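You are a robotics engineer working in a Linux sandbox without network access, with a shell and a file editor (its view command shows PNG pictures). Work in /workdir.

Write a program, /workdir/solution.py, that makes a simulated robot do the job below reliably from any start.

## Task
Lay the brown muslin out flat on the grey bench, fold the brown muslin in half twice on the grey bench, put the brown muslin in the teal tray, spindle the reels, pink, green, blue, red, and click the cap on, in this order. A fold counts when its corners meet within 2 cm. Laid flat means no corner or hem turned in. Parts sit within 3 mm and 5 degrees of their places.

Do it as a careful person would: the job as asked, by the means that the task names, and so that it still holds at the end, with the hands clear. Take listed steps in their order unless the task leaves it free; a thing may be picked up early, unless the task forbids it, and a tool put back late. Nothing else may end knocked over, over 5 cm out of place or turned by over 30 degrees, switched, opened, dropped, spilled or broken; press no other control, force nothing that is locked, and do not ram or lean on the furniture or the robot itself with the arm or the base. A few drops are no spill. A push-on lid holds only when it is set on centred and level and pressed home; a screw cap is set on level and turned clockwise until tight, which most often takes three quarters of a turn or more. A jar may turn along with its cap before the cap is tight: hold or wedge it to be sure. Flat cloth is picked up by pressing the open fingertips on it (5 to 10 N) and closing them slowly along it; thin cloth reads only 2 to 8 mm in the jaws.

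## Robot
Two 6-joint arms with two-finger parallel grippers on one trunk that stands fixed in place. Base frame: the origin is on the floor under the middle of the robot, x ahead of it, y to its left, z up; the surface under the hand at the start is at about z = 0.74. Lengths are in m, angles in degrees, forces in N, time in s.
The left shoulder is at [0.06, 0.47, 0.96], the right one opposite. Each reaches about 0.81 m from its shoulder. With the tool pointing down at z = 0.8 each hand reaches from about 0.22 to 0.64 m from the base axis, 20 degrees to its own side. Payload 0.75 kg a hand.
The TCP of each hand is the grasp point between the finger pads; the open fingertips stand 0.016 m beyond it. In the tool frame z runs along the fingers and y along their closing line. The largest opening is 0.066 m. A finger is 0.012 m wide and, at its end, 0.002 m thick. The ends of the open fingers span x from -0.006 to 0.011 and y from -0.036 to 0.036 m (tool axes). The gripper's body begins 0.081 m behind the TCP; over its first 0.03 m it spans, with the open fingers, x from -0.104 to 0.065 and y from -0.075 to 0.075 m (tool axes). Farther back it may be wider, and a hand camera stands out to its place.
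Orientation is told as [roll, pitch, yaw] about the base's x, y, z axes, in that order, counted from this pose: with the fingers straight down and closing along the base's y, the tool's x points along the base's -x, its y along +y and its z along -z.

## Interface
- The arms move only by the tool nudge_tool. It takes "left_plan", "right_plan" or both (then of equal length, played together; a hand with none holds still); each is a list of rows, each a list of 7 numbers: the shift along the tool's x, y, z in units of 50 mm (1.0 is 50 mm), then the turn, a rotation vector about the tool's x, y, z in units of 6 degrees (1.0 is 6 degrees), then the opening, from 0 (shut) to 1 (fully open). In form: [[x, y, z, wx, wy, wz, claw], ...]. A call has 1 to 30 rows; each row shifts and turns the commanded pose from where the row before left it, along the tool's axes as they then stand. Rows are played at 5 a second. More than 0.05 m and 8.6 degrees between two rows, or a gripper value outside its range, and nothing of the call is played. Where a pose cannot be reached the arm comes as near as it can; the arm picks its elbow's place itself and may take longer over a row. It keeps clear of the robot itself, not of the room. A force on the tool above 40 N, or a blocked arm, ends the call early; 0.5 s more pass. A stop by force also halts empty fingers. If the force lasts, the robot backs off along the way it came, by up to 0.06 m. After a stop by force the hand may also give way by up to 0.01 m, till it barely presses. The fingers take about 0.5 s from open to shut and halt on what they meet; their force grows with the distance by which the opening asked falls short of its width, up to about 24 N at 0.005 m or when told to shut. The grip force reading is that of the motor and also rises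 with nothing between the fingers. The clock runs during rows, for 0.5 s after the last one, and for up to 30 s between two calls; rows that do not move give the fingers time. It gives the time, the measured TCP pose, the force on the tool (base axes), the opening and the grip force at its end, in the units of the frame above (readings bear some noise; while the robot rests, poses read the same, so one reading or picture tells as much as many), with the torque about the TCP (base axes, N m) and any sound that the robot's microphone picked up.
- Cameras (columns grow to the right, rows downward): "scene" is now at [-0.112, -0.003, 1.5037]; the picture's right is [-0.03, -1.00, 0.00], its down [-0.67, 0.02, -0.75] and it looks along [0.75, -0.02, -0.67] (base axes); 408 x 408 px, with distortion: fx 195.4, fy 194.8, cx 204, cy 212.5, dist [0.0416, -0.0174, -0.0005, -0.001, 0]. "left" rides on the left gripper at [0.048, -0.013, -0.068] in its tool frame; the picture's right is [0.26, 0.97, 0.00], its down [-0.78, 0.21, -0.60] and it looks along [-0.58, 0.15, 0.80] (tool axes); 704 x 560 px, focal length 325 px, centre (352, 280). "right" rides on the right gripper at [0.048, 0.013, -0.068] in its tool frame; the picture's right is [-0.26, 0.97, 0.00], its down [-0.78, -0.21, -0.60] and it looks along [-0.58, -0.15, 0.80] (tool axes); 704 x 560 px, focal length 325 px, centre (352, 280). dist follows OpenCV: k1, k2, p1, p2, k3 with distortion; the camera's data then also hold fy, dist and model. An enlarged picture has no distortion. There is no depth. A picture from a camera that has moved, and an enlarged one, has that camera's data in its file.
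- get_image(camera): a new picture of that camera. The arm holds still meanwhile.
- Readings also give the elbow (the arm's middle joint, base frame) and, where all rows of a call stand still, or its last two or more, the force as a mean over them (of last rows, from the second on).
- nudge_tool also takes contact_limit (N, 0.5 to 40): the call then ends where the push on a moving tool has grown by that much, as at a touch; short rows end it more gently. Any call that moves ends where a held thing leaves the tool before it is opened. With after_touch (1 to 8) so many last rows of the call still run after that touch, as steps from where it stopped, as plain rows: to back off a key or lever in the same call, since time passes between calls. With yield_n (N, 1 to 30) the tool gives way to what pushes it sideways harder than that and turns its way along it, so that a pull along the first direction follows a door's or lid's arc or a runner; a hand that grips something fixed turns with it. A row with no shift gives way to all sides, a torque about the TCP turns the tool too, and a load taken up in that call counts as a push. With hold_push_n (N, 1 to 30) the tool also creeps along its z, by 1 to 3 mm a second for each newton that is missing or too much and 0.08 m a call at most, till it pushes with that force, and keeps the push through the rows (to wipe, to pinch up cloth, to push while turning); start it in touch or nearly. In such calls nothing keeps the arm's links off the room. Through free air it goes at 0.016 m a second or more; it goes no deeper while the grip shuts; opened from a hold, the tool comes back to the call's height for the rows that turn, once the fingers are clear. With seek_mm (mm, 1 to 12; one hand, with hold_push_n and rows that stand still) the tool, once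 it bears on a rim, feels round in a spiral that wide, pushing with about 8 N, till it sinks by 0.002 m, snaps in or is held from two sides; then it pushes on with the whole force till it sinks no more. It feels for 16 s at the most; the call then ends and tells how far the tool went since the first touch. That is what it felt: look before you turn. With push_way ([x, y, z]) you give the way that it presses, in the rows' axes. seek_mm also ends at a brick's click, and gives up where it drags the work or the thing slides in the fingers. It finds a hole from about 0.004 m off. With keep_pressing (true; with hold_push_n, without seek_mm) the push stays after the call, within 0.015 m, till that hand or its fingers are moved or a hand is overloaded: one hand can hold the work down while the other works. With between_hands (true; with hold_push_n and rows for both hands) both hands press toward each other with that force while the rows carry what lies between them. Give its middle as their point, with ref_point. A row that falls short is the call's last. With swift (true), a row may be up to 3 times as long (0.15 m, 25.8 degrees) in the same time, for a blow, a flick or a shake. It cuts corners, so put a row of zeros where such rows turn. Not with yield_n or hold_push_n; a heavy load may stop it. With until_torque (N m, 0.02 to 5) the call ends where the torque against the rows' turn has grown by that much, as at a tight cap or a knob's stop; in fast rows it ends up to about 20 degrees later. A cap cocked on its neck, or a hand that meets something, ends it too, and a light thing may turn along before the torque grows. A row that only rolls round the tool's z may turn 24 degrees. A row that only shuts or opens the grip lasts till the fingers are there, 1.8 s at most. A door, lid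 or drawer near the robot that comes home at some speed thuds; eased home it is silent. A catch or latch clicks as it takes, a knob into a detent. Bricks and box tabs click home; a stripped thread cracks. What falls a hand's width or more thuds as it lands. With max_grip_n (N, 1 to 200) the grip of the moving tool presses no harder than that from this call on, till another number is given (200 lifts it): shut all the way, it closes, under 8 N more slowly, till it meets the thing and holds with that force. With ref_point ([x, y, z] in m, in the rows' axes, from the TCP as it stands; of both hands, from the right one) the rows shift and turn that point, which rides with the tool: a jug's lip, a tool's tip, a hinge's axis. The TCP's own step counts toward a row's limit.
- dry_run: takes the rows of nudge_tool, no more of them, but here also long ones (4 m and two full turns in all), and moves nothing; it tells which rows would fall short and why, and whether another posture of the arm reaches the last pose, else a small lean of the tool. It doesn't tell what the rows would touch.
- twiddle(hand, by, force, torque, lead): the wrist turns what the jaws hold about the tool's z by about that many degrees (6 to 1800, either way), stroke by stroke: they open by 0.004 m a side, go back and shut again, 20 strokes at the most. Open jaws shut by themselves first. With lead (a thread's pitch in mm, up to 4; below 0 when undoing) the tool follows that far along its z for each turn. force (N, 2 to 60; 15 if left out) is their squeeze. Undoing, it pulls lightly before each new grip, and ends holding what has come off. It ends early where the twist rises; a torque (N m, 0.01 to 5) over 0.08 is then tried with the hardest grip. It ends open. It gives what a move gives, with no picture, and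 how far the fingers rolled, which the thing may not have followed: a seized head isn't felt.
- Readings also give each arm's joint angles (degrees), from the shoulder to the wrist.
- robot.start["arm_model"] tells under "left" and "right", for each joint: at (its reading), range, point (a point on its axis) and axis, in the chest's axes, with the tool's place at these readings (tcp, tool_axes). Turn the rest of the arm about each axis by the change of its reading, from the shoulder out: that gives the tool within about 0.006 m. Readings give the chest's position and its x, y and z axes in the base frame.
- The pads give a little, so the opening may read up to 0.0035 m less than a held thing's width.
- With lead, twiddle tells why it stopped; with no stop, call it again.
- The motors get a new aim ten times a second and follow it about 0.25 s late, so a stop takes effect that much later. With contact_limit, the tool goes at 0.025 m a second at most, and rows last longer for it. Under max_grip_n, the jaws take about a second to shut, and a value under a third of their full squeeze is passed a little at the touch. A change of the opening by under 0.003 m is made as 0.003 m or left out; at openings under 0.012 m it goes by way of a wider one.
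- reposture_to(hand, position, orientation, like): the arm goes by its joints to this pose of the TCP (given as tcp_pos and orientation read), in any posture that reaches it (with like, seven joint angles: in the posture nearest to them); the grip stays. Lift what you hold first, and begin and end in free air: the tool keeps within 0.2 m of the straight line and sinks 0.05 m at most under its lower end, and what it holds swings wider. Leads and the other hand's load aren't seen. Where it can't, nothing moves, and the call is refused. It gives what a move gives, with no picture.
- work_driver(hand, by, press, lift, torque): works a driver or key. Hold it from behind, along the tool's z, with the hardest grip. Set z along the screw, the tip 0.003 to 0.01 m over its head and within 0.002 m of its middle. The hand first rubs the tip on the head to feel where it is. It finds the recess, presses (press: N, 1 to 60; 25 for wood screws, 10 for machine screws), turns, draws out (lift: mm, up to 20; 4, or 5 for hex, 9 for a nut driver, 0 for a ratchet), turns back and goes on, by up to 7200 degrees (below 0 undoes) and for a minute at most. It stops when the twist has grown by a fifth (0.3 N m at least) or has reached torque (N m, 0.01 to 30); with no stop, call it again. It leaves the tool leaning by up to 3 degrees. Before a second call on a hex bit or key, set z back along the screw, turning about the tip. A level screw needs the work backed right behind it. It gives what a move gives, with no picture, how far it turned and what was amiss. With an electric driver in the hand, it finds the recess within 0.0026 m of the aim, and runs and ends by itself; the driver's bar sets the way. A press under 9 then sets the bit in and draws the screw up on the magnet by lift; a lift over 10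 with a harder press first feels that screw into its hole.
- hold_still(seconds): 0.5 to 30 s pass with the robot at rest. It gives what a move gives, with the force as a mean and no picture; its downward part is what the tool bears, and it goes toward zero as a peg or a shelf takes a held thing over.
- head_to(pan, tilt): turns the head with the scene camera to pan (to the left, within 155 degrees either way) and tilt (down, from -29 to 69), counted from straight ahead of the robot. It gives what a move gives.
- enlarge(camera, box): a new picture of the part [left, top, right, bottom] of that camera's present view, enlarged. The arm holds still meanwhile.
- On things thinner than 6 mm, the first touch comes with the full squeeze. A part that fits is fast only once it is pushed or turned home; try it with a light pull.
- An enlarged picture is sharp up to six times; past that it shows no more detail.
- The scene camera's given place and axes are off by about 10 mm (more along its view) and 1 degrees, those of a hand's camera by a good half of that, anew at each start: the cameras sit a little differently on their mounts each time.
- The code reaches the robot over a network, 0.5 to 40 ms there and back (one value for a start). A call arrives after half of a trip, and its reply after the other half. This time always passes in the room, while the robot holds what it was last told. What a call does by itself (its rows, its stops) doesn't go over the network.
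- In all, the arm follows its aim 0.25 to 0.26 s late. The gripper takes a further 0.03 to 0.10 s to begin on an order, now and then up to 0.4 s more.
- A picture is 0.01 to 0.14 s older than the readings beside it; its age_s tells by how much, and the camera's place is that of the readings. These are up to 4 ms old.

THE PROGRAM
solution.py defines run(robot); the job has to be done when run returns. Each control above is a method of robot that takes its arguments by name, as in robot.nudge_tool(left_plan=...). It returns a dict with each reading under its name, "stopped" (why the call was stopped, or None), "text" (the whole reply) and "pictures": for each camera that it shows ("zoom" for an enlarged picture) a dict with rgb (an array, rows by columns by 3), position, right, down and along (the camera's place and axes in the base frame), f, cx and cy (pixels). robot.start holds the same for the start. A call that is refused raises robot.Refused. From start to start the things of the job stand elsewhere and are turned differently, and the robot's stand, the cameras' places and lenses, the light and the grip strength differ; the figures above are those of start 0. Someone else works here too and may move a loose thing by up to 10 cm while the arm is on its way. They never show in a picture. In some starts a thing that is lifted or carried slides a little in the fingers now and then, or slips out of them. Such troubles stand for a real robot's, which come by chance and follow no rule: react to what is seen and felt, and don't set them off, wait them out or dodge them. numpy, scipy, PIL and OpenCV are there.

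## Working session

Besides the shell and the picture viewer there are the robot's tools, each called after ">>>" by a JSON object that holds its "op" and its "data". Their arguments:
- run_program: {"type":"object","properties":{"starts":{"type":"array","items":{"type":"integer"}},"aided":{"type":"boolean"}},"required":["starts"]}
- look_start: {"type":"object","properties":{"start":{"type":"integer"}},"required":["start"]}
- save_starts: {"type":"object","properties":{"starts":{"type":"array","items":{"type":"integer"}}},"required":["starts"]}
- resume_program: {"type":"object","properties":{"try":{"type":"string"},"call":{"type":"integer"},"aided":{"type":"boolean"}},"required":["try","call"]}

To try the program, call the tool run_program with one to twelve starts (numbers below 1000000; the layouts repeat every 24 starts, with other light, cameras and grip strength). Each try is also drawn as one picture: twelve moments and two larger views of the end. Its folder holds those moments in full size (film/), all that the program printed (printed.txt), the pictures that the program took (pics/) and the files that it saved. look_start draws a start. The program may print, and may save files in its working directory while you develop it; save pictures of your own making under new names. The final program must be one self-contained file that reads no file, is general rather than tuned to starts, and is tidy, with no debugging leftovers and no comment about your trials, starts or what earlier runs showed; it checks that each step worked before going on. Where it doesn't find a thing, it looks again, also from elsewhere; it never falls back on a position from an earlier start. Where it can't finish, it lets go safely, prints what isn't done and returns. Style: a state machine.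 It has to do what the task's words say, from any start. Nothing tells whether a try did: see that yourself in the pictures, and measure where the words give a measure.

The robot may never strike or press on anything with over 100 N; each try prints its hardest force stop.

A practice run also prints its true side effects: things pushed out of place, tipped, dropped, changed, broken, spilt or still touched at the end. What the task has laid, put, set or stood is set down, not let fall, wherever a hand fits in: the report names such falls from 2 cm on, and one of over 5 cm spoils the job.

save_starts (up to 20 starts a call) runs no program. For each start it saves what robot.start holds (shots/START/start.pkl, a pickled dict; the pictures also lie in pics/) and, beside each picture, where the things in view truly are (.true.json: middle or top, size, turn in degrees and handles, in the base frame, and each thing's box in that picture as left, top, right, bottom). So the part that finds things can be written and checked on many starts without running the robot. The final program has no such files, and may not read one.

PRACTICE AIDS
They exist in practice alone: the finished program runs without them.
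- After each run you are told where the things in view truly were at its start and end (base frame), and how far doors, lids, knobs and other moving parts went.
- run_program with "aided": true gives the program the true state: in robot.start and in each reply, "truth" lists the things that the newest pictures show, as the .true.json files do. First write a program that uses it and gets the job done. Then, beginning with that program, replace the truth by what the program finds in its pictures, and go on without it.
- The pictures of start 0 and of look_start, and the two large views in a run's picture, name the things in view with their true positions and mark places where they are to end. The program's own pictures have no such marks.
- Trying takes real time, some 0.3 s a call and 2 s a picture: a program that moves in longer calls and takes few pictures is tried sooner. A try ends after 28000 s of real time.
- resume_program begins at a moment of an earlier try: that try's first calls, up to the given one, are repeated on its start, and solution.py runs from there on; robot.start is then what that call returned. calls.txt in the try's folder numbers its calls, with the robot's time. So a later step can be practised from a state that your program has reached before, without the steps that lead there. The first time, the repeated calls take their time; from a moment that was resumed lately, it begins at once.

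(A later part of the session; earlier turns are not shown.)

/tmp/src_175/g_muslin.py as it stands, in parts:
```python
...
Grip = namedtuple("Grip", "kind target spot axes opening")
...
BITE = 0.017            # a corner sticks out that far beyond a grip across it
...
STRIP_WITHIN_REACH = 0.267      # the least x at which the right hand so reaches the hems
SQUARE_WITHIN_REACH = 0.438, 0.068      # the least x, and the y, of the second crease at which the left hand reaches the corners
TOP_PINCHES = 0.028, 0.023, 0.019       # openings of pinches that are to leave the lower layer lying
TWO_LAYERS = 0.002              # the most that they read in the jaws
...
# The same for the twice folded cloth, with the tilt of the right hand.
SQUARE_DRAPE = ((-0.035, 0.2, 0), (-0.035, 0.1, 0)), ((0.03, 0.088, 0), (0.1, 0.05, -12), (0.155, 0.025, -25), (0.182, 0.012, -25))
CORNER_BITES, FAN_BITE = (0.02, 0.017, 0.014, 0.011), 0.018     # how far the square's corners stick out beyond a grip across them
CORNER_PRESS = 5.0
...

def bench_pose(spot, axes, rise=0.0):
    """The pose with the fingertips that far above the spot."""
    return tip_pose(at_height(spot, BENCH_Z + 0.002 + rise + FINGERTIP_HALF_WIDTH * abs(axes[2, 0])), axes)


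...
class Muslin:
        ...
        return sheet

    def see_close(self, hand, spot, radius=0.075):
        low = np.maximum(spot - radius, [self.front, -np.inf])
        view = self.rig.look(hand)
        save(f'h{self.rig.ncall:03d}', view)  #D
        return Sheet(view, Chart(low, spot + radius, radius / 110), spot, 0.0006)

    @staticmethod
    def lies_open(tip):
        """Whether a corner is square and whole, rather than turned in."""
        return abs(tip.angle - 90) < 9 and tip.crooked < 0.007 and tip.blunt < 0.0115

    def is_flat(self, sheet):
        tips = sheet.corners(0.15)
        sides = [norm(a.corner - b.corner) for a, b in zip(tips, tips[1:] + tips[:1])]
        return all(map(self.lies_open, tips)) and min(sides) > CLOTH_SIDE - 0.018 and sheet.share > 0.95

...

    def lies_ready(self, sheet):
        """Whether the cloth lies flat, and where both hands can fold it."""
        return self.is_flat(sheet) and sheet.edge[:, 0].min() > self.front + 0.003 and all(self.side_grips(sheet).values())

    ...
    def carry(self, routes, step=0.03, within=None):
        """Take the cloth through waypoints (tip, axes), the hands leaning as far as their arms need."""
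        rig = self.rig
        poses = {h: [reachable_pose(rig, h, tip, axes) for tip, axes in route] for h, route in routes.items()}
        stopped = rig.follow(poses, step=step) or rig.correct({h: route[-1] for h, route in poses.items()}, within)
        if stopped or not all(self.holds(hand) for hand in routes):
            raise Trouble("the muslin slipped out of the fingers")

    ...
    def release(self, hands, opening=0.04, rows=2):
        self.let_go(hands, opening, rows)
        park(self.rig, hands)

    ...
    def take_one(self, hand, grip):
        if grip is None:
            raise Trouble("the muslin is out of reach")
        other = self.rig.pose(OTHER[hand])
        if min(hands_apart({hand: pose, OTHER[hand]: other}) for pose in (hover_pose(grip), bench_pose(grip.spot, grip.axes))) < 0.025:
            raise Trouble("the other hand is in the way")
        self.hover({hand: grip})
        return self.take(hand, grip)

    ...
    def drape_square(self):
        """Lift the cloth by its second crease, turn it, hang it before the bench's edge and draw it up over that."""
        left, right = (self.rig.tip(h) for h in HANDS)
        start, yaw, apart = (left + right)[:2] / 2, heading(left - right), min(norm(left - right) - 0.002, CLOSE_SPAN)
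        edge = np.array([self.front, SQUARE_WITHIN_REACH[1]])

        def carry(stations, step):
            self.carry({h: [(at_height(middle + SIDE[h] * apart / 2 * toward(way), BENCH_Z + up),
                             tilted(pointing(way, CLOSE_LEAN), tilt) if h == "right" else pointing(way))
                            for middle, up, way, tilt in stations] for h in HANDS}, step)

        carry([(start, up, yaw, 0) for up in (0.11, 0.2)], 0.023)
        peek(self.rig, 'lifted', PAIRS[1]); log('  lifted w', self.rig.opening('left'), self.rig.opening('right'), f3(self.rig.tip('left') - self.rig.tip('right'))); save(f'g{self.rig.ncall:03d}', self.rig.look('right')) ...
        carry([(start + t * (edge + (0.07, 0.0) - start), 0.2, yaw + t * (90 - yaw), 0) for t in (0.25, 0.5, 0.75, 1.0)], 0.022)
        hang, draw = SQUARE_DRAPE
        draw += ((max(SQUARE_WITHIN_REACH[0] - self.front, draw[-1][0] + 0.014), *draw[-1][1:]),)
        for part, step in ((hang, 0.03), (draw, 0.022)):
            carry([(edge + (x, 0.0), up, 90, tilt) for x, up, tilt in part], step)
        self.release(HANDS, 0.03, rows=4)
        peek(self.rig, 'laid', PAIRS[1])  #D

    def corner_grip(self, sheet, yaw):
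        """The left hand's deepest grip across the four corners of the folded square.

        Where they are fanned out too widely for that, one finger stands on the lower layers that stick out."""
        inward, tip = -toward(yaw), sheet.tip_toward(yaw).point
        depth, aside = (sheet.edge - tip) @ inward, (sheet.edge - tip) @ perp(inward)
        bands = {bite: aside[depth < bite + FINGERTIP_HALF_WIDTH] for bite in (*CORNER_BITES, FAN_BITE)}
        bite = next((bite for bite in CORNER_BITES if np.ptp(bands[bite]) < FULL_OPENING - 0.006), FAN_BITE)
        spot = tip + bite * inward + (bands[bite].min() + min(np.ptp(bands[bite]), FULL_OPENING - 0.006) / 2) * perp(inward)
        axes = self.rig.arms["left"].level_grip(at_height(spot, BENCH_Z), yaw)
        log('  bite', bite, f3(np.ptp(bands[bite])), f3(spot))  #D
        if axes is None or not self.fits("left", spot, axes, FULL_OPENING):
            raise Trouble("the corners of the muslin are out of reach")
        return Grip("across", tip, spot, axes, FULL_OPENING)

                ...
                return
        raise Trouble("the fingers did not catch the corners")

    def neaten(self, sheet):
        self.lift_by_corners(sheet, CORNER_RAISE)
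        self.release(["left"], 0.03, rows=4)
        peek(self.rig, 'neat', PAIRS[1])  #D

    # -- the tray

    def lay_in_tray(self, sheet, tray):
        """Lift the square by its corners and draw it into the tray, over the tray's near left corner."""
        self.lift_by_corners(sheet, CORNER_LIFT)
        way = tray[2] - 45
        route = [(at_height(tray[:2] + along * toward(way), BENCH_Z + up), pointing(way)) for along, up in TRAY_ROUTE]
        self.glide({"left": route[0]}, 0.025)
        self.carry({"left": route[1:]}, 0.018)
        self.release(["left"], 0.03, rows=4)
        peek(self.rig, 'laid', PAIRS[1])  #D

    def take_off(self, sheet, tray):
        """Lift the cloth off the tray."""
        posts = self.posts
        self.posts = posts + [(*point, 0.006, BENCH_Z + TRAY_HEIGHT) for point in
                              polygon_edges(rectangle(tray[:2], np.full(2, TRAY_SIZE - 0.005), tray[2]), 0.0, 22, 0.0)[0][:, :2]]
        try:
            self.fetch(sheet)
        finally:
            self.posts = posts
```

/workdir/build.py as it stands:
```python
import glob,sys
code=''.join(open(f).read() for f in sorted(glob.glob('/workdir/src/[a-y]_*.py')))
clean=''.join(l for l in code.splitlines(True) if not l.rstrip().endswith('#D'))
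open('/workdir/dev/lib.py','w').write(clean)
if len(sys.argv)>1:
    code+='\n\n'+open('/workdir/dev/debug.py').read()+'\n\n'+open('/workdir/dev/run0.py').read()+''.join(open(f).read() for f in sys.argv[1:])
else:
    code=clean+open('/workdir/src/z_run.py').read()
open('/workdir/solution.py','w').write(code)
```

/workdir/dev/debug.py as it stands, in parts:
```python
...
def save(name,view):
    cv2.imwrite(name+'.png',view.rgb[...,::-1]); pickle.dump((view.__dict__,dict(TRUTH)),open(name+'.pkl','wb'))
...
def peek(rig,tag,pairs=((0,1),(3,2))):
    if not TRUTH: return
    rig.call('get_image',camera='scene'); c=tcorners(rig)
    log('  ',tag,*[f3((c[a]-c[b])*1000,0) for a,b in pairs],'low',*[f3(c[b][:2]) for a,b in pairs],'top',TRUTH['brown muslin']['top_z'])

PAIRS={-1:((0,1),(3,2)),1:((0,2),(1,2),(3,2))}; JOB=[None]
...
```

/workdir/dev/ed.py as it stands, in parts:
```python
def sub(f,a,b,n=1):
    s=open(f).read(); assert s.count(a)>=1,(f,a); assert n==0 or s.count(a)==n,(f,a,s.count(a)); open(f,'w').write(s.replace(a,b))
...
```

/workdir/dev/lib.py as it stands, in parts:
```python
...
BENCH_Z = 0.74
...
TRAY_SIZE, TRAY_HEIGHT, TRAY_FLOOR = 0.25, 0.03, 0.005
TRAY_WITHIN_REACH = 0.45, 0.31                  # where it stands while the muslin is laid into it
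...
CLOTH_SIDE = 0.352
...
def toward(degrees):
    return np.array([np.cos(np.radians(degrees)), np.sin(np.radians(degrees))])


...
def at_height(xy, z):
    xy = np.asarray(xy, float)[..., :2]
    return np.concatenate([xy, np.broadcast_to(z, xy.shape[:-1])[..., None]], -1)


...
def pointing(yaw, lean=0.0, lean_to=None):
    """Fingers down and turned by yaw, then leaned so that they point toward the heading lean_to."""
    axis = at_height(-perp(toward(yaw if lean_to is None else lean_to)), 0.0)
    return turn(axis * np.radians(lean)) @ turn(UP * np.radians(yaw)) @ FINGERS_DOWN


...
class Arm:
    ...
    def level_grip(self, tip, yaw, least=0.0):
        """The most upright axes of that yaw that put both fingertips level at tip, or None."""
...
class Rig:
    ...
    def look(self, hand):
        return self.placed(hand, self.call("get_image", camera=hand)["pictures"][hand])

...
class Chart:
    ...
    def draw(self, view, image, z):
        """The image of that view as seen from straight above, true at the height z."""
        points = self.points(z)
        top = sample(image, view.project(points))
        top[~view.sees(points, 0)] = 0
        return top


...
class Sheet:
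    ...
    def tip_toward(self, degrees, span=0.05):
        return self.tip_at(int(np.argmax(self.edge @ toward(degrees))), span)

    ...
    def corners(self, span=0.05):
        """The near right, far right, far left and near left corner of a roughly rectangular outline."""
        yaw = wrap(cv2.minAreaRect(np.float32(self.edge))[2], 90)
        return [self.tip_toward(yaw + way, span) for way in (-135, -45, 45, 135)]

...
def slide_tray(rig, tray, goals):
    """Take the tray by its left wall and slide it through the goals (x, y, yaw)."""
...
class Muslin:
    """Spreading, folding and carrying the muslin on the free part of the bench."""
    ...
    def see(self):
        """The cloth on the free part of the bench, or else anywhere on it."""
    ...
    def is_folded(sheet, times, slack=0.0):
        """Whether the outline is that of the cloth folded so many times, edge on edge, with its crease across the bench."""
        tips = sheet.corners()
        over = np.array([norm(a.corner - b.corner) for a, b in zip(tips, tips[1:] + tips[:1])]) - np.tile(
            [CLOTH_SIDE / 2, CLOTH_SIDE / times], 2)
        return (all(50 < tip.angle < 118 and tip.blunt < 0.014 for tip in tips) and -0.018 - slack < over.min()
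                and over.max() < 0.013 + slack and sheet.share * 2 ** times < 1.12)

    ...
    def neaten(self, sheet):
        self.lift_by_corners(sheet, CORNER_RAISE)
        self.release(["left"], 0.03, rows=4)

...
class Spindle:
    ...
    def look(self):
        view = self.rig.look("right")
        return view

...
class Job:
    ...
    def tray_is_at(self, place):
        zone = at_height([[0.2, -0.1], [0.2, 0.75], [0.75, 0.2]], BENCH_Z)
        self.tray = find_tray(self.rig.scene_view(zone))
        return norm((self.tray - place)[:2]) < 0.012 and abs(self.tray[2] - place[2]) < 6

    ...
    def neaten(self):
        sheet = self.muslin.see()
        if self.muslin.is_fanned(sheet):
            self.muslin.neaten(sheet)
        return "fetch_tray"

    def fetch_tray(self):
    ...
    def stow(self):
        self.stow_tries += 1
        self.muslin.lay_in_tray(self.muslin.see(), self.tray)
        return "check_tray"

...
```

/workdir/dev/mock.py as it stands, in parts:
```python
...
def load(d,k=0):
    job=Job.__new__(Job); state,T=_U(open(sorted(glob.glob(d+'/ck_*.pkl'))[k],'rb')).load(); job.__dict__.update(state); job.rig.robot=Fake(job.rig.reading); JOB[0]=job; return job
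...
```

```bash
cd /workdir; cat > /tmp/k.py <<'EOF'
exec(open('/workdir/dev/ed.py').read())
import re
s=open(G).read()
# constants
sub(G,'''SQUARE_WITHIN_REACH = 0.438, 0.068      # the least x, and the y, of the second crease at which the left hand reaches the corners
TOP_PINCHES = 0.028, 0.023, 0.019       # openings''','''SQUARE_WITHIN_REACH = 0.03      # the most y of the second crease's middle at which the right hand reaches it
TOP_PINCHES = 0.042, 0.035, 0.029       # openings''')
sub(G,'''(0.155, 0.025, -25), (0.182, 0.012, -25))''','''(0.155, 0.025, -25), (0.182, 0.012, -25))''')
s=open(G).read()
a=s.index('CORNER_BITES, FAN_BITE'); b=s.index('\n\ndef bench_pose')
s=s[:a]+'''FANNED_CORNER = 0.0038  # hems that are more crooked than that at the square's open corner do not lie on each other
# Distance along the tray's diagonal from its middle, and height of the hand that draws the square in over its rim.
TRAY_ROUTE = ((-0.17, 0.055), (-0.1, 0.053), (-0.03, 0.047), (0.03, 0.038), (0.075, 0.026), (0.108, 0.016))
'''+s[b:]
a=s.index('    @staticmethod\n    def is_fanned'); b=s.index('    def lies_ready')
s=s[:a]+s[b:]
a=s.index('    def corner_grip'); b=s.index('    def take_off')
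s=s[:a]+'''    # -- the tray

    def lay_in_tray(self, sheet, tray):
        """Take the square by its closed corner and draw it in over the tray's near right corner.

        It stays low all the way, since it would curl up if it hung."""
        way = tray[2] + 45
        tip = sheet.tip_toward(way).point
        spot = tip - BITE * toward(way)
        axes = self.rig.arms["left"].level_grip(at_height(spot, BENCH_Z), way)
        grip = self.take_one("left", None if axes is None else Grip("across", tip, spot, axes, 0.064))
        peek(self.rig, 'closed', PAIRS[1])  #D
        route = [(at_height(tray[:2] + along * toward(way), BENCH_Z + up), pointing(way)) for along, up in TRAY_ROUTE]
        self.carry({"left": [(at_height(grip.spot, route[0][0][2]), grip.axes)] + route[:2]}, 0.018)
        peek(self.rig, 'rim', PAIRS[1]); save(f'g{self.rig.ncall:03d}', self.rig.look('left'))  #D
        self.carry({"left": route[2:]}, 0.018)
        peek(self.rig, 'in', PAIRS[1])  #D
        self.release(["left"], 0.03, rows=4)
        peek(self.rig, 'laid', PAIRS[1])  #D

'''+s[b:]
open(G,'w').write(s)
sub(G,'edge = np.array([self.front, SQUARE_WITHIN_REACH[1]])','edge = np.array([self.front, min(self.right + CLOTH_SIDE / 4, SQUARE_WITHIN_REACH)])')
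sub(G,'''        hang, draw = SQUARE_DRAPE
        draw += ((max(SQUARE_WITHIN_REACH[0] - self.front, draw[-1][0] + 0.014), *draw[-1][1:]),)
        for part, step in ((hang, 0.03), (draw, 0.022)):''','''        for part, step in zip(SQUARE_DRAPE, (0.03, 0.022)):''')
sub(G,"bench_pose(grip.spot, grip.axes))) < 0.025:","bench_pose(grip.spot, grip.axes))) < 0.01:")
EOF
grep -n "TRAY_WITHIN_REACH" src/*.py; diff <(sed -n '/def drape_square/,/def corner_grip/p' /tmp/src_172/g_muslin.py | head -30) <(sed -n '/def drape_square/,/def corner_grip/p' src/g_muslin.py); grep -n "SQUARE_DRAPE =" /tmp/src_172/g_muslin.py; cat dev/debug.py | sed -n 1,90p; cat dev/ed.py; ls runs/175_start25 | head -20
```

```text
src/a_geometry.py:41:TRAY_WITHIN_REACH = 0.45, 0.31                  # where it stands while the muslin is laid into it
src/y_job.py:134:        beside = np.array([TRAY_WITHIN_REACH[0], max(TRAY_WITHIN_REACH[1], sheet.edge[:, 1].max() + TRAY_SIZE / 2 + 0.015), 0.0])
1,2c1,2
<     def drape_square(self, lift, edge, route):
<         """Lift the cloth by its second crease, hang it before an edge and draw it up over that."""
---
>     def drape_square(self):
>         """Lift the cloth by its second crease, turn it, hang it before the bench's edge and draw it up over that."""
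4a5
>         edge = np.array([self.front, SQUARE_WITHIN_REACH[1]])
11c12
<         carry([(start + back * perp(toward(yaw)), up, yaw, 0) for back, up in lift], 0.023)
---
>         carry([(start, up, yaw, 0) for up in (0.11, 0.2)], 0.023)
13,15c14,17
<         start, end = start + lift[-1][0] * perp(toward(yaw)), edge + (0.07, 0.0)
<         carry([(start + t * (end - start), lift[-1][1], yaw + t * (90 - yaw), 0) for t in (0.25, 0.5, 0.75, 1.0)], 0.022)
<         for part, step in zip(route, (0.03, 0.022)):
---
>         carry([(start + t * (edge + (0.07, 0.0) - start), 0.2, yaw + t * (90 - yaw), 0) for t in (0.25, 0.5, 0.75, 1.0)], 0.022)
>         hang, draw = SQUARE_DRAPE
>         draw += ((max(SQUARE_WITHIN_REACH[0] - self.front, draw[-1][0] + 0.014), *draw[-1][1:]),)
>         for part, step in ((hang, 0.03), (draw, 0.022)):
20,28c22
<     def take_off(self, sheet, tray):
<         """Lift the cloth off the tray."""
<         posts = self.posts
<         self.posts = posts + [(*point, 0.006, BENCH_Z + TRAY_HEIGHT) for point in
<                               polygon_edges(rectangle(tray[:2], np.full(2, TRAY_SIZE - 0.005), tray[2]), 0.0, 22, 0.0)[0][:, :2]]
<         try:
<             self.fetch(sheet)
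<         finally:
<             self.posts = posts
---
>     def corner_grip(self, sheet, yaw):
35:SQUARE_DRAPE = ((-0.035, 0.2, 0), (-0.035, 0.1, 0)), ((0.03, 0.088, 0), (0.1, 0.05, -12), (0.15, 0.025, -25), (0.172, 0.011, -25))
import time, pickle, traceback, os
_LOG=[None]
def log(*a):
    if _LOG[0] is None: _LOG[0]=open('log.txt','a')
    print(*a,file=_LOG[0],flush=True)
def f3(v,n=3): return np.round(np.asarray(v,float),n).tolist()
TRUTH={}
_call=Rig.call
def _logged(self,control,**k):
    r=_call(self,control,**k); self.ncall=getattr(self,'ncall',0)+1
    for t in r.get('truth') or []: TRUTH[t['name']]=t
    if r.get('stopped'): log('   STOP',self.ncall,r['stopped'][:150])
    return r
Rig.call=_logged
def st(rig,h): return f"[{rig.ncall} t{rig.reading['time_s']}] {h} tip{f3(rig.tip(h),4)} lean{angle_between(rig.pose(h)[1][:,2],-UP):.0f} F{f3(rig.force(h),1)} w{rig.opening(h)}"
import glob as _glob, copy as _copy
def checkpoint(job,name):
    rig=job.rig; robot=rig.robot; rig.robot=None; rig.reading.pop('pictures',None)
    f=open(f'ck_{rig.ncall:04d}_{name}.pkl','wb'); _P(f).dump((dict(job.__dict__),TRUTH)); f.close(); rig.robot=robot
    open('ck.txt','a').write(f"{rig.ncall} {name} {rig.reading['time_s']} {' '.join(map(str,list(rig.reading['left_tcp_pos'])+list(rig.reading['right_tcp_pos'])))}\n")
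    log('== checkpoint',rig.ncall,name,rig.reading['time_s'])
class _P(pickle.Pickler):
    def persistent_id(self,o):
        return o.__name__ if isinstance(o,type) and globals().get(o.__name__) is o and o.__module__==Trouble.__module__ else None
    def reducer_override(self,o):
        t=type(o)
        if isinstance(o,Exception): return str,(str(o),)
        if t.__module__==Trouble.__module__ and globals().get(t.__name__) is t and not isinstance(o,(type,tuple)):
            import copyreg; return copyreg._reconstructor,(t,object,None),o.__dict__
        return NotImplemented
class _U(pickle.Unpickler):
    def persistent_load(self,n): return globals()[n]
def restore(job,robot):
    JOB[0]=job
    s=robot.start
    if s['time_s']<1: return None
    key=np.r_[s['time_s']*0.01,s['left_tcp_pos'],s['right_tcp_pos']]; c=[]
    for f in _glob.glob('/workdir/runs/*_start'+os.getcwd().split('start')[-1].split('_')[0]+'*/ck.txt'):
        for l in open(f):
            w=l.split(); c.append((round(norm(np.array(w[2:],float)*np.r_[0.01,np.ones(6)]-key),4),-int(f.split('/')[-2][:3]),f[:-6]+f'ck_{int(w[0]):04d}_{w[1]}.pkl',w[1]))
    d,_,f,name=min(c); log('restore',f,d)
    state,T=_U(open(f,'rb')).load(); job.__dict__.update(state); TRUTH.update(T); job.rig.robot=robot
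    if d>0.003:
        rig=job.rig; rig.reading.update({k:v for k,v in s.items() if k!='pictures'})
        for h in HANDS: rig.aim[h]=read_pose(s,h); rig.jaws[h]=rig.opening(h) if rig.opening(h)>0.012 else 0.0
        rig.lead={h:np.zeros(6) for h in HANDS}; rig.ncall=500
    return name
def save(name,view):
    cv2.imwrite(name+'.png',view.rgb[...,::-1]); pickle.dump((view.__dict__,dict(TRUTH)),open(name+'.pkl','wb'))
def gauge(job,p):
    job=getattr(job,'rig',job)
    B=np.array(TRUTH['small project board']['centre']); p=np.asarray(p,float)
    return (p-B)@turn(UP*np.radians(wrap(job.board[2],180))).T+np.r_[job.board[:2],B[2]]
def tcorners(job): return gauge(job,TRUTH['brown muslin']['own_corners'])
_play=Rig.play
def _checked(self,paths,**k):
    for h,p in paths.items():
        sp=[self.arms[h].spare(a,b) for a,b,_ in p]
        pg=min(platform_gap((a,b)) for a,b,_ in p[::3]+p[-1:])
        if pg<0.003: log('   PLATFORM',h,f3(pg))
        if min(sp)<-1: log('   REACH',h,f3(min(sp),1),f3(p[int(np.argmin(sp))][0]))
    if len(paths)==2:
        ha=min(hands_apart({'left':l[:2],'right':r[:2]}) for l,r in list(zip(paths['left'],paths['right']))[::-3])
    else:
        h=next(iter(paths)); o=self.pose(OTHER[h]); ha=min(hands_apart({h:l[:2],OTHER[h]:o}) for l in paths[h][::-3])
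    if ha<0.02: log('   HANDS',f3(ha))
    return _play(self,paths,**k)
Rig.play=_checked

def snap(rig,sh):
    name=f's{rig.ncall:03d}'; save(name,sh.view)
    m=TRUTH.get('brown muslin')
    log(name,'share',f3(sh.share,2),*[f"({t.corner[0]:.3f},{t.corner[1]:.3f} a{t.angle:.0f} c{t.crooked*1000:.1f} b{t.blunt*1000:.1f})" for t in sh.corners()])
    if m: log('     true',f3(tcorners(rig)),'open',m['lies_open'],'top',m['top_z'])

def peek(rig,tag,pairs=((0,1),(3,2))):
    if not TRUTH: return
    rig.call('get_image',camera='scene'); c=tcorners(rig)
    log('  ',tag,*[f3((c[a]-c[b])*1000,0) for a,b in pairs],'low',*[f3(c[b][:2]) for a,b in pairs],'top',TRUTH['brown muslin']['top_z'])

PAIRS={-1:((0,1),(3,2)),1:((0,2),(1,2),(3,2))}; JOB=[None]
_travel=travel
def travel(rig,goals,height,**k):
    try: return _travel(rig,goals,height,**k)
    except Trouble:
        log('   TRAVEL',{h:(f3(p),round(yaw_of(a)),round(lean_of(a)),'at',f3(rig.pose(h)[0]),round(yaw_of(rig.pose(h)[1])),rig.reading[h+'_joint angles']) for h,(p,a) in goals.items()},rig.reading.get('text','')[:60]); raise
def sub(f,a,b,n=1):
    s=open(f).read(); assert s.count(a)>=1,(f,a); assert n==0 or s.count(a)==n,(f,a,s.count(a)); open(f,'w').write(s.replace(a,b))
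def cut(f,a,b,new):
    s=open(f).read(); i=s.index(a); j=s.index(b,i) if b else len(s); open(f,'w').write(s[:i]+new+s[j:])
A,B,C,D,E,F,G,H,Y=['/workdir/src/'+x+'.py' for x in 'a_geometry b_rig c_vision d_calibration e_handling f_parts g_muslin h_spindle y_job'.split()]
calls.txt
ck.txt
ck_0045_move_tray_aside.pkl
ck_0057_move_tray_aside.pkl
ck_0058_spread.pkl
ck_0094_triangle.pkl
ck_0114_move_tray_aside.pkl
ck_0115_spread.pkl
ck_0137_overhang.pkl
ck_0149_move_tray_aside.pkl
ck_0150_spread.pkl
ck_0151_fold_once.pkl
ck_0153_spread.pkl
ck_0154_fold_once.pkl
ck_0156_spread.pkl
ck_0180_overhang.pkl
ck_0192_move_tray_aside.pkl
ck_0193_spread.pkl
ck_0194_fold_once.pkl
ck_0216_gripped.pkl
```

```bash
cd /workdir; cat src/b_rig.py; python - <<'EOF'
import json,glob,re
seen={}
for f in sorted(glob.glob('shots/*/pics/*scene*.true.json')+glob.glob('shots/*/*scene*.true.json')):
    st=int(re.search(r'shots/(\d+)',f).group(1))
    if st%24 in seen: continue
    d=json.load(open(f)); seen[st%24]=d
print(sorted(seen))
k=sorted(seen)[0]
print(json.dumps(seen[k])[:2500])
EOF
```

```text
# ---------------------------------------------------------------- moving and looking

class Rig:
    """The robot, spoken to in true base-frame poses."""

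    def __init__(self, robot):
        self.robot = robot
        self.reading = dict(robot.start)
        self.arms = {h: Arm(h, robot.start) for h in HANDS}
        self.aim = {h: read_pose(self.reading, h) for h in HANDS}
        self.lead = {h: np.zeros(6) for h in HANDS}
        self.jaws = {h: self.opening(h) for h in HANDS}
        self.scene_error = np.zeros(6)
        self.scene = None
        self.grey = {}

    def call(self, control, **arguments):
        try:
            reply = getattr(self.robot, control)(**arguments)
        except self.robot.Refused as refusal:
            self.aim = {h: read_pose(self.reading, h) for h in HANDS}
            raise Trouble(f"{control} was refused: {refusal}") from refusal
        self.reading.update(reply)
        return reply

    def pose(self, hand):
        return self.arms[hand].true_pose(*read_pose(self.reading, hand))

    def tip(self, hand):
        place, axes = self.pose(hand)
        return place + axes @ FINGERTIP

    def opening(self, hand):
        return self.reading[hand + "_opening"]

    def force(self, hand):
        return np.array(self.reading[hand + "_contact_force"], float)

    def aimed_pose(self, hand):
        return self.arms[hand].true_pose(*self.aim[hand])

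    def rows_along(self, hand, path):
        """Rows for a path, with every joint's command leading by its dead band in the way that it turns."""
        arm, rows = self.arms[hand], []
        sent = arm.turned(self.aim[hand], self.lead[hand])
        for place, axes, opening in path:
            last, aim = self.aim[hand], arm.pose_to_read(place, axes)
            room = 1 - max(norm(aim[0] - last[0]) / 0.05, norm(rotvec_of(last[1].T @ aim[1])) / 0.15)
            band = arm.dead_band(place)
            swing = np.clip(8 * arm.turns_between(last, aim), -2.5 * room * band, 2.5 * room * band)
            self.aim[hand], self.jaws[hand] = aim, opening
            self.lead[hand] = np.clip(self.lead[hand] + swing, -band, band)
            (place, axes), sent = sent, arm.turned(aim, self.lead[hand])
            rows.append([float(x) for x in (*(axes.T @ (sent[0] - place) / 0.05), *(np.degrees(rotvec_of(axes.T @ sent[1])) / 6),
                                            np.clip(opening / FULL_OPENING, 0, 1))])
        return rows

    def anchor(self, hand):
        """Count the next rows from where the hand has got to, so that what it fell short by is made up for."""
        arm, here = self.arms[hand], read_pose(self.reading, hand)
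        band = arm.dead_band(here[0])
        self.lead[hand] = np.clip(self.lead[hand] + arm.turns_between(here, self.aim[hand]), -band, band)
        self.aim[hand] = here

    def play(self, paths, pressing=False, **options):
        """Play equally long lists of (place, axes, opening); tells why the motion was stopped, if it was."""
        plans = {hand + "_plan": self.rows_along(hand, path) for hand, path in paths.items()}
        stopped = None
        for first in range(0, len(next(iter(plans.values()))), 30):
            stopped = self.call("nudge_tool", **{key: plan[first:first + 30] for key, plan in plans.items()}, **options)["stopped"]
            if stopped:
                break
        if stopped or not pressing:
            for hand in paths:
                self.anchor(hand)
        return stopped

    def follow(self, routes, step=0.035, opening=None, **options):
        """Move each hand through its list of (place, axes) waypoints, the hands in step with each other."""
        routes = {h: [self.aimed_pose(h)] + list(route) for h, route in routes.items()}
        legs = [max(max(norm(r[i + 1][0] - r[i][0]) / step, norm(rotvec_of(r[i][1].T @ r[i + 1][1])) / 0.1, 0.05)
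                    for r in routes.values()) for i in range(len(next(iter(routes.values()))) - 1)]
        count = int(np.ceil(sum(legs)))
        pace = np.r_[0.5, np.ones(count - 1), 0.5] if count > 1 else np.ones(1)
        progress = np.interp(np.cumsum(pace) / pace.sum() * sum(legs), np.r_[0, np.cumsum(legs)], range(len(legs) + 1))
        paths = {}
        for hand, route in routes.items():
            width = (opening or {}).get(hand, self.jaws[hand])
            paths[hand] = []
            for t in progress:
                i = min(int(t), len(legs) - 1)
                (p0, a0), (p1, a1) = route[i], route[i + 1]
                place, axes = p0 + (t - i) * (p1 - p0), a0 @ turn((t - i) * rotvec_of(a0.T @ a1))
                paths[hand].append((place, axes, width))
        return self.play(paths, **options)

    def move(self, goals, within=None, **options):
        """Move each hand straight to its (place, axes)."""
        return self.follow({h: [goal] for h, goal in goals.items()}, **options) or self.correct(goals, within)

    def correct(self, goals, within):
        """Make up for what is left of a motion, until the fingertips are within that distance of their goals."""
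        for _ in range(4 if within else 0):
            off = {h: [(p, a)] for h, (p, a) in goals.items() if norm(self.tip(h) - p - a @ FINGERTIP) > within}
            stopped = self.follow(off) if off else None
            if stopped or not off:
                return stopped
        return None

    def set_jaws(self, openings, rows=1, **options):
        """Open or shut the jaws in so many rows, while the hands stand still."""
        plans = {hand + "_plan": [[0.0] * 6 + [float(np.clip(w / FULL_OPENING, 0, 1))]
                                  for w in np.linspace(self.jaws[hand], width, rows + 1)[1:]]
                 for hand, width in openings.items()}
        self.jaws.update(openings)
        return self.call("nudge_tool", **plans, **options)["stopped"]

    def placed(self, camera, picture):
        """The picture as a View from where its camera truly is."""
        view = View(picture)
        view.grey = self.grey.get(camera)
        if camera == "scene":
            return view.moved(view.place + self.scene_error[:3], turn(self.scene_error[3:]) @ view.axes)
        place, axes = self.pose(camera)
        offset, mount = self.arms[camera].camera_mount()
        return view.moved(place + axes @ offset, axes @ mount)

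    def look(self, hand):
        return self.placed(hand, self.call("get_image", camera=hand)["pictures"][hand])

    def enlarge(self, camera, whole, points, margin=0.0):
        """An enlarged picture of the part of the whole view that holds the points."""
        uv = whole.project(points).reshape(-1, 2)
        pad = margin * whole.focal[0] / float(np.min(whole.depth(points)))
        half = np.clip(np.max((np.ptp(uv, axis=0) / 2 + pad) / whole.size), 1 / 12, 0.5) * whole.size
        middle = np.clip((uv.min(0) + uv.max(0)) / 2, half, whole.size - half)
        box = [float(x) for x in np.r_[middle - half, middle + half]]
        return self.placed(camera, self.call("enlarge", camera=camera, box=box)["pictures"]["zoom"])

    def scene_view(self, points, margin=0.0):
        return self.enlarge("scene", self.scene, points, margin)
[0, 1, 2, 3, 4, 5, 6, 7, 8, 9, 10, 11, 12, 13, 14, 15, 16, 17, 18, 19, 20, 21, 22, 23]
{"time_s": 0.0, "things": [{"name": "brown muslin", "centre": [0.532, -0.039, 0.761], "corners": [[0.465, -0.104, 0.747], [0.537, -0.135, 0.744], [0.596, 0.055, 0.744], [0.536, 0.086, 0.741]], "top_z": 0.809, "own_corners": [[0.489, -0.046, 0.741], [0.537, -0.135, 0.744], [0.537, 0.036, 0.764], [0.536, 0.086, 0.741]], "lies_open": 0.18, "box": [183, 226, 227, 248]}, {"name": "grey bench", "top": [0.68, 0.035, 0.74], "size": [1.4, 0.78], "yaw": -90.0}, {"name": "tray", "top": [0.504, 0.28, 0.745], "size": [0.24, 0.24], "yaw": -84.0}, {"name": "pink lace reel", "centre": [0.429, -0.33, 0.76], "size": [0.056, 0.056, 0.022], "yaw": 25.0, "tilt": 0, "foot_top_z": [0.749, 0.771], "box": [266, 245, 279, 257]}, {"name": "green lace reel", "centre": [0.359, -0.155, 0.756], "size": [0.052, 0.052, 0.022], "yaw": -7.0, "tilt": 12, "foot_top_z": [0.739, 0.773], "box":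 [230, 259, 242, 272]}, {"name": "blue lace reel", "centre": [0.46, -0.222, 0.76], "size": [0.048, 0.048, 0.022], "yaw": -90.0, "tilt": 0, "foot_top_z": [0.749, 0.771], "box": [242, 241, 253, 252]}, {"name": "red lace reel", "centre": [0.305, -0.319, 0.756], "size": [0.044, 0.044, 0.022], "yaw": -143.0, "tilt": 15, "foot_top_z": [0.738, 0.775], "box": [272, 270, 284, 282]}, {"name": "wooden end cap", "centre": [0.639, -0.286, 0.748], "size": [0.022, 0.022, 0.017], "yaw": 97.0, "tilt": 0, "foot_top_z": [0.74, 0.757]}, {"name": "small project board", "centre": [0.47, -0.27, 0.744], "size": [0.19, 0.3, 0.009], "yaw": -90.0, "tilt": 0, "foot_top_z": [0.74, 0.749], "box": [233, 223, 287, 276]}, {"name": "teal tray", "centre": [0.504, 0.28, 0.755], "size": [0.25, 0.25, 0.03], "yaw": -84.0, "tilt": 0, "foot_top_z": [0.74, 0.77], "box": [109, 220, 169, 269]}, {"name": "reel spindle", "centre": [0.56, -0.245, 0.805], "size": [0.084, 0.084, 0.112], "yaw": -90.0, "tilt": 0, "foot_top_z": [0.749, 0.861], "box": [240, 216, 256, 238]}]}
```

```bash
cd /workdir; python - <<'EOF'
import json,glob,re
seen={}
for f in sorted(glob.glob('shots/*/pics/*scene*.true.json')+glob.glob('shots/*/*scene*.true.json')):
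    st=int(re.search(r'shots/(\d+)',f).group(1))
    if st%24 in seen: continue
    d=json.load(open(f)); seen[st%24]=d
for k in sorted(seen):
    o=[(t['name'][:14],t.get('centre',t.get('top'))[:2],t.get('size'),t.get('yaw')) for t in seen[k]['things'] if not any(w in t['name'] for w in ('reel','cap','muslin','board','bench')) and t['name']!='tray']
    print(k,o)
EOF
grep -h "laid\|^s[0-9]* share" runs/172_start*/log.txt | grep -A1 "laid" | head -24; sed -n 25,50p src/a_geometry.py
```

```text
0 [('teal tray', [0.504, 0.28], [0.25, 0.25, 0.03], -84.0)]
1 [('teal tray', [0.506, 0.293], [0.25, 0.25, 0.03], -91.0)]
2 [('teal tray', [0.396, 0.291], [0.25, 0.25, 0.03], -95.0)]
3 [('teal tray', [0.429, 0.311], [0.25, 0.25, 0.03], -101.0)]
4 [('teal tray', [0.472, 0.279], [0.25, 0.25, 0.03], -68.0)]
5 [('teal tray', [0.406, 0.294], [0.25, 0.25, 0.03], -93.0)]
6 []
7 [('teal tray', [0.477, 0.278], [0.25, 0.25, 0.03], -99.0)]
8 [('teal tray', [0.391, 0.362], [0.25, 0.25, 0.03], -84.0)]
9 [('teal tray', [0.446, 0.307], [0.25, 0.25, 0.03], -97.0)]
10 []
11 [('teal tray', [0.429, 0.381], [0.25, 0.25, 0.03], -89.0)]
12 [('teal tray', [0.469, 0.299], [0.25, 0.25, 0.03], -88.0)]
13 [('teal tray', [0.516, 0.29], [0.25, 0.25, 0.03], -95.0)]
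14 [('teal tray', [0.434, 0.324], [0.25, 0.25, 0.03], -90.0)]
15 [('teal tray', [0.493, 0.272], [0.25, 0.25, 0.03], -64.0)]
16 [('teal tray', [0.42, 0.323], [0.25, 0.25, 0.03], -84.0)]
17 [('teal tray', [0.481, 0.286], [0.25, 0.25, 0.03], -82.0)]
18 []
19 [('teal tray', [0.458, 0.297], [0.25, 0.25, 0.03], -63.0)]
20 [('teal tray', [0.447, 0.331], [0.25, 0.25, 0.03], -82.0)]
21 [('teal tray', [0.473, 0.298], [0.25, 0.25, 0.03], -101.0)]
22 []
23 [('teal tray', [0.425, 0.282], [0.25, 0.25, 0.03], -97.0)]
   laid [-35.0, 23.0, 2.0] [0.0, 2.0, 1.0] [-6.0, -2.0, 2.0] low [0.302, -0.108] [0.302, -0.108] [0.302, -0.108] top 0.757
s405 share 0.27 (0.311,-0.109 a135 c4.8 b0.0) (0.471,-0.100 a97 c1.9 b3.5) (0.466,0.070 a94 c0.9 b0.0) (0.288,0.076 a98 c1.9 b0.0)
--
   laid [4.0, -13.0, 2.0] [2.0, -5.0, 3.0] [6.0, -6.0, 0.0] low [0.258, -0.072] [0.258, -0.072] [0.258, -0.072] top 0.763
s321 share 0.27 (0.260,-0.089 a82 c1.5 b7.2) (0.439,-0.053 a92 c0.9 b3.9) (0.411,0.106 a112 c2.1 b3.0) (0.226,0.096 a86 c2.2 b6.4)
--
   laid [3.0, -2.0, -5.0] [1.0, 3.0, -5.0] [14.0, 4.0, 13.0] low [0.253, -0.068] [0.253, -0.068] [0.253, -0.068] top 0.759
s462 share 0.26 (0.256,-0.068 a95 c0.9 b0.0) (0.434,-0.060 a93 c0.7 b2.8) (0.426,0.114 a89 c0.8 b2.1) (0.243,0.107 a89 c0.7 b3.7)
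--
   laid [3.0, -55.0, -30.0] [-4.0, 17.0, -6.0] [45.0, -77.0, -16.0] low [0.218, 0.227] [0.218, 0.227] [0.218, 0.227] top 0.776
s532 share 0.27 (0.225,0.181 a121 c3.4 b0.0) (0.397,0.162 a113 c1.5 b0.0) (0.424,0.321 a88 c1.4 b2.1) (0.260,0.361 a99 c1.2 b3.5)
--
   laid [-20.0, 39.0, 1.0] [8.0, 2.0, 2.0] [10.0, 1.0, 1.0] low [0.308, -0.113] [0.308, -0.113] [0.308, -0.113] top 0.757
s443 share 0.27 (0.316,-0.113 a118 c3.9 b0.0) (0.486,-0.106 a87 c1.2 b2.5) (0.477,0.068 a95 c1.2 b0.0) (0.309,0.081 a104 c3.8 b3.2)
--
   laid [1.0, 2.0, -7.0] [5.0, -0.0, -7.0] [-2.0, 4.0, -7.0] low [0.315, -0.123] [0.315, -0.123] [0.315, -0.123] top 0.764
s620 share 0.26 (0.314,-0.123 a94 c0.7 b3.7) (0.493,-0.102 a88 c0.8 b3.5) (0.467,0.056 a114 c1.9 b3.6) (0.290,0.052 a92 c0.9 b3.1)
--
   laid [-24.0, 29.0, -4.0] [-25.0, 22.0, -5.0] [2.0, 2.0, -5.0] low [0.245, 0.096] [0.245, 0.096] [0.245, 0.096] top 0.766
s675 share 0.27 (0.223,0.137 a141 c4.8 b0.0) (0.409,0.111 a95 c0.7 b0.0) (0.413,0.275 a94 c1.4 b7.1) (0.243,0.296 a93 c1.4 b0.0)
--
   laid [-3.0, 1.0, 1.0] [-1.0, 5.0, 0.0] [-2.0, 3.0, 12.0] low [0.257, -0.068] [0.257, -0.068] [0.257, -0.068] top 0.754
s255 share 0.27 (0.255,-0.069 a91 c0.5 b3.5) (0.436,-0.058 a90 c0.6 b2.6) (0.424,0.118 a91 c0.7 b0.0) (0.240,0.110 a88 c1.0 b4.6)
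--
FINGERTIP_HALF_WIDTH = 0.005
# Outline edges of the finger on the tool's +y side with the jaws shut: back, tip and inner edge.
FINGER_EDGES = np.array([[[0.00812, 0.00124, 0.0164], [0.01425, 0.01506, -0.0146]],
                         [[0.00800, -0.00005, 0.0153], [-0.00160, -0.00032, 0.0147]],
                         [[-0.00104, -0.00026, 0.0164], [-0.01607, 0.00395, -0.0246]]])
# The gripper's rail, the two housings that stand out from it, and the wrist, as boxes in the tool frame.
HAND_BOXES = (((-0.025, 0.03), (-0.078, 0.078), (-0.11, -0.07)), ((-0.108, -0.03), (-0.03, 0.03), (-0.125, -0.075)),
              ((0.03, 0.066), (-0.026, 0.026), (-0.085, -0.055)), ((-0.03, 0.03), (-0.03, 0.03), (-0.2, -0.11)))
HAND_BODY = np.array([point for box in HAND_BOXES
                      for point in itertools.product(*(np.linspace(a, b, 2 + int((b - a) / 0.015)) for a, b in box))])
PLATFORM_EDGE = np.array([0.163, 0.882])        # x and z of the upper front edge of the robot's platform

BENCH_Z = 0.74
BOARD_SIZE = np.array([0.30, 0.19])
BOARD_Z = BENCH_Z + 0.009
TRAY_SIZE, TRAY_HEIGHT, TRAY_FLOOR = 0.25, 0.03, 0.005
TRAY_WITHIN_REACH = 0.45, 0.31                  # where it stands while the muslin is laid into it
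REEL_RADIUS = {"pink": 0.028, "green": 0.026, "blue": 0.024, "red": 0.022}   # in spindling order
REEL_HEIGHT, REEL_BORE = 0.022, 0.0047
CAP_RADIUS, CAP_HEIGHT, CAP_BORE = 0.011, 0.017, 0.004
SPINDLE_HEIGHT, ROD_RADIUS = 0.112, 0.004
SPINDLE_FOOT_HEIGHT, SPINDLE_FOOT_RADIUS = 0.014, 0.042
CLOTH_SIDE = 0.352


class Trouble(Exception):
```

```bash
cd /workdir; cat >> /tmp/k.py <<'EOF'
sub(A,'''TRAY_WITHIN_REACH = 0.45, 0.31                  # where it stands while the muslin is laid into it
''','''TRAY_WITHIN_REACH = 0.63        # the most x at which the left hand still reaches all over it
''')
cut(Y,'    def neaten(self):','    def stow(self):','''    def fetch_tray(self):
        """Slide the tray up to the folded square, corner to corner."""
        sheet, right = self.muslin.see(), self.muslin.right
        open_corner, _, closed_corner, _ = sheet.corners()
        beside = np.r_[closed_corner.corner + TRAY_SIZE / 2 + 0.012, 0.0]
        if (not self.muslin.is_folded(sheet, 2) or open_corner.crooked > FANNED_CORNER or self.stow_tries == 3
                or beside[0] > TRAY_WITHIN_REACH or beside[1] > right + 0.4):
            self.trouble = "the muslin does not lie folded twice, ready for the tray"
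            return "move_tray_aside"
        if self.tray_is_at(beside):
            return "stow"
        approach = [np.array([self.tray[0], right + 0.4, 0.0])] if self.tray[1] > right + 0.42 else []
        slide_tray(self.rig, self.tray, approach + [beside + (0.0, 0.04, 0.0), beside])
        return "fetch_tray"

''')
sub(Y,'''        self.stow_tries = 0
        return "neaten"''','''        self.stow_tries = 0
        return "fetch_tray"''')
sub(Y,'''"fold_twice": (12, "spread", 1), "neaten": (12, "move_tray_aside", 1),
              "fetch_tray": (30, "fetch_tray", 2), "stow": (12, "check_tray", 2), "check_tray": (16, "check_tray", 2),
              "move_tray_back": (6, "move_tray_back", 3),''','''"fold_twice": (12, "spread", 1), "fetch_tray": (30, "fetch_tray", 2),
              "stow": (12, "check_tray", 2), "check_tray": (16, "check_tray", 2), "move_tray_back": (6, "move_tray_back", 3),''')
sub(Y,'''             "spindling the reels", "clicking the cap on")
''','''             "spindling the reels", "clicking the cap on")
    LATEST = (760, 860, 920, 950, 1100, 1130)     # the robot's time after which each step is given up
''')
sub(Y,'''        most, fallback, _ = self.STATES[state]
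        self.visits[state] += 1
        if self.visits[state] > most:''','''        most, fallback, phase = self.STATES[state]
        self.visits[state] += 1
        if self.visits[state] > most or self.rig.reading["time_s"] > self.LATEST[phase]:''')
EOF
python /tmp/k.py && cat > dev/t67.py <<'EOF'
def STOP(job,t): return job.state in('move_tray_back','move_tray_aside','fold_once','spread') or t>170
FOUR_LAYERS=(0.0024,0.013); FANNED_CORNER=0.1
_isf=Muslin.is_folded
Muslin.is_folded=staticmethod(lambda sheet,times,slack=0.0: _isf(sheet,times,slack) or (times==2 and JOB[0].state=='fetch_tray'))
EOF
python build.py dev/t67.py && python dev/names.py; cat /tmp/sm3.py | head -40; cat dev/sq.py | head -20; cat runs/174_start12/log.txt | head -40
```

```text
UNUSED _copy
UNUSED persistent_id
UNUSED persistent_load
UNUSED reducer_override
exec(open('/workdir/dev/mock.py').read())
R='/workdir/runs/'
Rig.look=lambda s,h:None
for run in sorted(glob.glob(R+'172_start*')):
    job=load(run,2); m=job.muslin; rig=m.rig; rig.robot.width={'left':0.002,'right':0.003}; rig.jaws={h:0.0 for h in HANDS}
    y=m.right+0.16
    rig.robot.r.update({}); 
    for h,x,ax in (('left',0.49,pointing(0)),('right',0.34,pointing(0,CLOSE_LEAN))):
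        p=reachable_pose(rig,h,np.array([x,y,0.75]),ax); rp=rig.arms[h].pose_to_read(*p)
        rig.robot.r[h+'_tcp_pos']=rp[0]; rig.robot.r[h+'_orientation']=Rotation.from_matrix(rp[1]@FINGERS_DOWN.T).as_euler('xyz',degrees=True); rig.aim[h]=rp; rig.robot.r[h+'_opening']=0.002
    rig.reading.update(rig.robot.r)
    m.release=lambda *a,**k:print(run[-7:],f3(m.front),[(f3(rig.tip(h)),round(lean_of(rig.pose(h)[1]))) for h in HANDS], [(yy,(lambda a:None if a is None else round(lean_of(a)))(rig.arms['left'].level_grip(np.array([rig.tip('left')[0]-0.14,yy,0.74]),-133))) for yy in (-0.06,-0.045,-0.03)])
    m.drape_square()
# top-down views of the squares on the bench with true corners
exec(open('/workdir/dev/mock.py').read())
import re
R='/workdir/runs/'; ims=[]; CASES=[]
for d in sorted(glob.glob(R+'17[2-9]_start*'))+sorted(glob.glob(R+'1[4-7][0-9]_start*'))[::-1]:
    if not os.path.exists(d+'/log.txt') or any(c[0]==d for c in CASES): continue
    L=open(d+'/log.txt').read().splitlines()
    for i,l in enumerate(L):
        if l.startswith('== checkpoint') and ' fetch_tray ' in l and i+2<len(L) and any(' laid ' in x for x in L[max(i-4,0):i]) and L[i+1].startswith('s') and 'true' in L[i+2] and not any('check_tray' in x for x in L[max(i-6,0):i]):
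            CASES.append((d,L[i+1].split()[0],np.array(eval(L[i+2].split('true')[1].split('open')[0]))))
def sheet_of(d,f):
    v=view(d+'/'+f+'.pkl'); return Sheet(v,Chart((0.2, -0.45), (0.95, 0.7), 0.0015),np.array([0.38,0.05]),0.004)
if __name__=='__main__':
  print(len(CASES))
  for d,f,c in CASES[:30]:
    try: sh=sheet_of(d,f)
    except Exception as e: print(d,e); continue
    m=sh.middle; ch=Chart(m-0.13,m+0.13,0.001); im=ch.draw(sh.view,sh.view.rgb,BENCH_Z+0.004).astype(np.uint8)[...,::-1].copy()
    for k,p in enumerate(c): cv2.circle(im,tuple(int(x) for x in ch.to_cells(p[:2])),2,(255,0,0) if p[2]<0.745 else (0,0,255),-1)
    im=cv2.resize(im,(260,260)); s=max(norm(a-b) for a in c for b in c)
restore /workdir/runs/146_start12/ck_0341_fold_twice.pkl 0.0002
s342 share 0.51 (0.282,-0.072 a95 c1.8 b4.9) (0.448,-0.068 a103 c1.8 b2.4) (0.463,0.280 a85 c1.3 b1.8) (0.284,0.281 a95 c0.8 b0.0)
     true [[0.285, -0.071, 0.748], [0.298, -0.073, 0.741], [0.283, 0.278, 0.748], [0.285, 0.283, 0.741]] open 0.5 top 0.756
   folded 1 [-10.0, -3.0, 3.0, 1.0] 1.01
  pressed edge [0.444, 0.106] yaw 1 [351 t552.8] left tip[0.4446, 0.1062, 0.7443] lean0 F[1.3, -0.2, 9.2] w0.0418
  shut [353 t561.7] left tip[0.4414, 0.1042, 0.766] lean0 F[-0.7, 0.4, -2.5] w0.0018
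s356 share 0.46 (0.317,-0.045 a93 c1.0 b5.6) (0.491,-0.058 a103 c1.7 b2.9) (0.494,0.269 a84 c0.8 b2.8) (0.315,0.244 a96 c0.9 b0.0)
     true [[0.32, -0.044, 0.748], [0.332, -0.047, 0.741], [0.315, 0.239, 0.748], [0.313, 0.245, 0.741]] open 0.44 top 0.773
  pleat 0.063 -0.005
  pleat shut [368 t576.5] right tip[0.3411, 0.0991, 0.7472] lean27 F[3.4, 6.8, 3.8] w0.0029
   ridge [-13.0, 3.0, 7.0] [4.0, 13.0, -8.0] low [0.334, -0.047] [0.307, 0.227] top 0.769
== checkpoint 370 gripped2 576.5
   lifted [10.0, -18.0, -13.0] [20.0, -8.0, -13.0] [10.0, -8.0, -13.0] low [0.321, 0.102] [0.321, 0.102] [0.321, 0.102] top 0.955
  lifted w 0.0018 0.0027 [0.154, 0.004, 0.01]
   laid [-17.0, 11.0, -6.0] [-14.0, 22.0, -6.0] [-18.0, 11.0, -5.0] low [0.305, -0.033] [0.305, -0.033] [0.305, -0.033] top 0.768
== checkpoint 380 fetch_tray 597.5
s381 share 0.26 (0.288,-0.026 a105 c4.4 b5.6) (0.464,0.001 a105 c1.0 b0.0) (0.448,0.165 a92 c1.0 b0.0) (0.273,0.143 a107 c4.8 b7.5)
     true [[0.288, -0.022, 0.741], [0.291, -0.011, 0.741], [0.305, -0.033, 0.747], [0.287, -0.022, 0.742]] open 0.26 top 0.768
   folded 2 [2.0, -11.0, 0.0, -6.0] 1.04
  tray [0.365, 0.621, 0.6] true [0.366, 0.622, 0.755]
  tray gripped [388 t605.2] left tip[0.3644, 0.7442, 0.7567] lean0 F[-0.2, -0.8, 2.0] w0.0046
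== checkpoint 393 fetch_tray 614.6
s394 share 0.26 (0.288,-0.025 a107 c3.9 b4.6) (0.464,0.001 a105 c0.9 b0.0) (0.448,0.165 a93 c0.9 b2.0) (0.274,0.145 a104 c4.4 b8.9)
     true [[0.288, -0.022, 0.741], [0.291, -0.011, 0.741], [0.305, -0.033, 0.747], [0.287, -0.022, 0.742]] open 0.26 top 0.768
   folded 2 [1.0, -11.0, -0.0, -5.0] 1.04
  tray [0.448, 0.309, -0.024] true [0.452, 0.311, 0.755]
== checkpoint 395 stow 614.6
s396 share 0.26 (0.288,-0.026 a105 c4.4 b5.7) (0.464,0.000 a105 c0.9 b0.0) (0.448,0.165 a93 c0.9 b2.2) (0.273,0.143 a107 c4.9 b7.6)
     true [[0.288, -0.022, 0.741], [0.291, -0.011, 0.741], [0.305, -0.033, 0.747], [0.287, -0.022, 0.742]] open 0.26 top 0.768
  bite 0.02 True
  bite 0.02 True
  pressed across [0.302, -0.019] yaw -130 [405 t626.9] left tip[0.3019, -0.0171, 0.7424] lean0 F[-0.2, -2.9, 10.1] w0.0654
  shut [407 t631.9] left tip[0.3035, -0.0168, 0.7587] lean0 F[0.7, -0.9, -2.6] w0.0018
   corners [0.0, 0.0, -3.0] [4.0, 5.0, -11.0] [2.0, 3.0, -2.0] low [0.301, -0.021] [0.301, -0.021] [0.301, -0.021] top 0.782
   lifted [-0.0, -1.0, -2.0] [4.0, 5.0, -11.0] [2.0, 2.0, -2.0] low [0.343, 0.032] [0.343, 0.032] [0.343, 0.032] top 1.037
  lifted [412 t635.6] left tip[0.3451, 0.0349, 1.0161] lean0 F[-4.4, 6.1, -3.3] w0.0018
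   laid [-10.0, -12.0, -7.0] [-9.0, -2.0, -7.0] [-8.0, -11.0, 4.0] low [0.526, 0.239] [0.526, 0.239] [0.526, 0.239] top 0.774
== checkpoint 419 check_tray 656.8
  tray [0.448, 0.31, -0.009] true [0.452, 0.311, 0.755]
s421 share 0.24 (0.365,0.235 a105 c2.5 b2.9) (0.534,0.234 a64 c5.1 b6.1) (0.526,0.408 a96 c0.5 b3.2) (0.356,0.412 a92 c2.4 b5.7)
```

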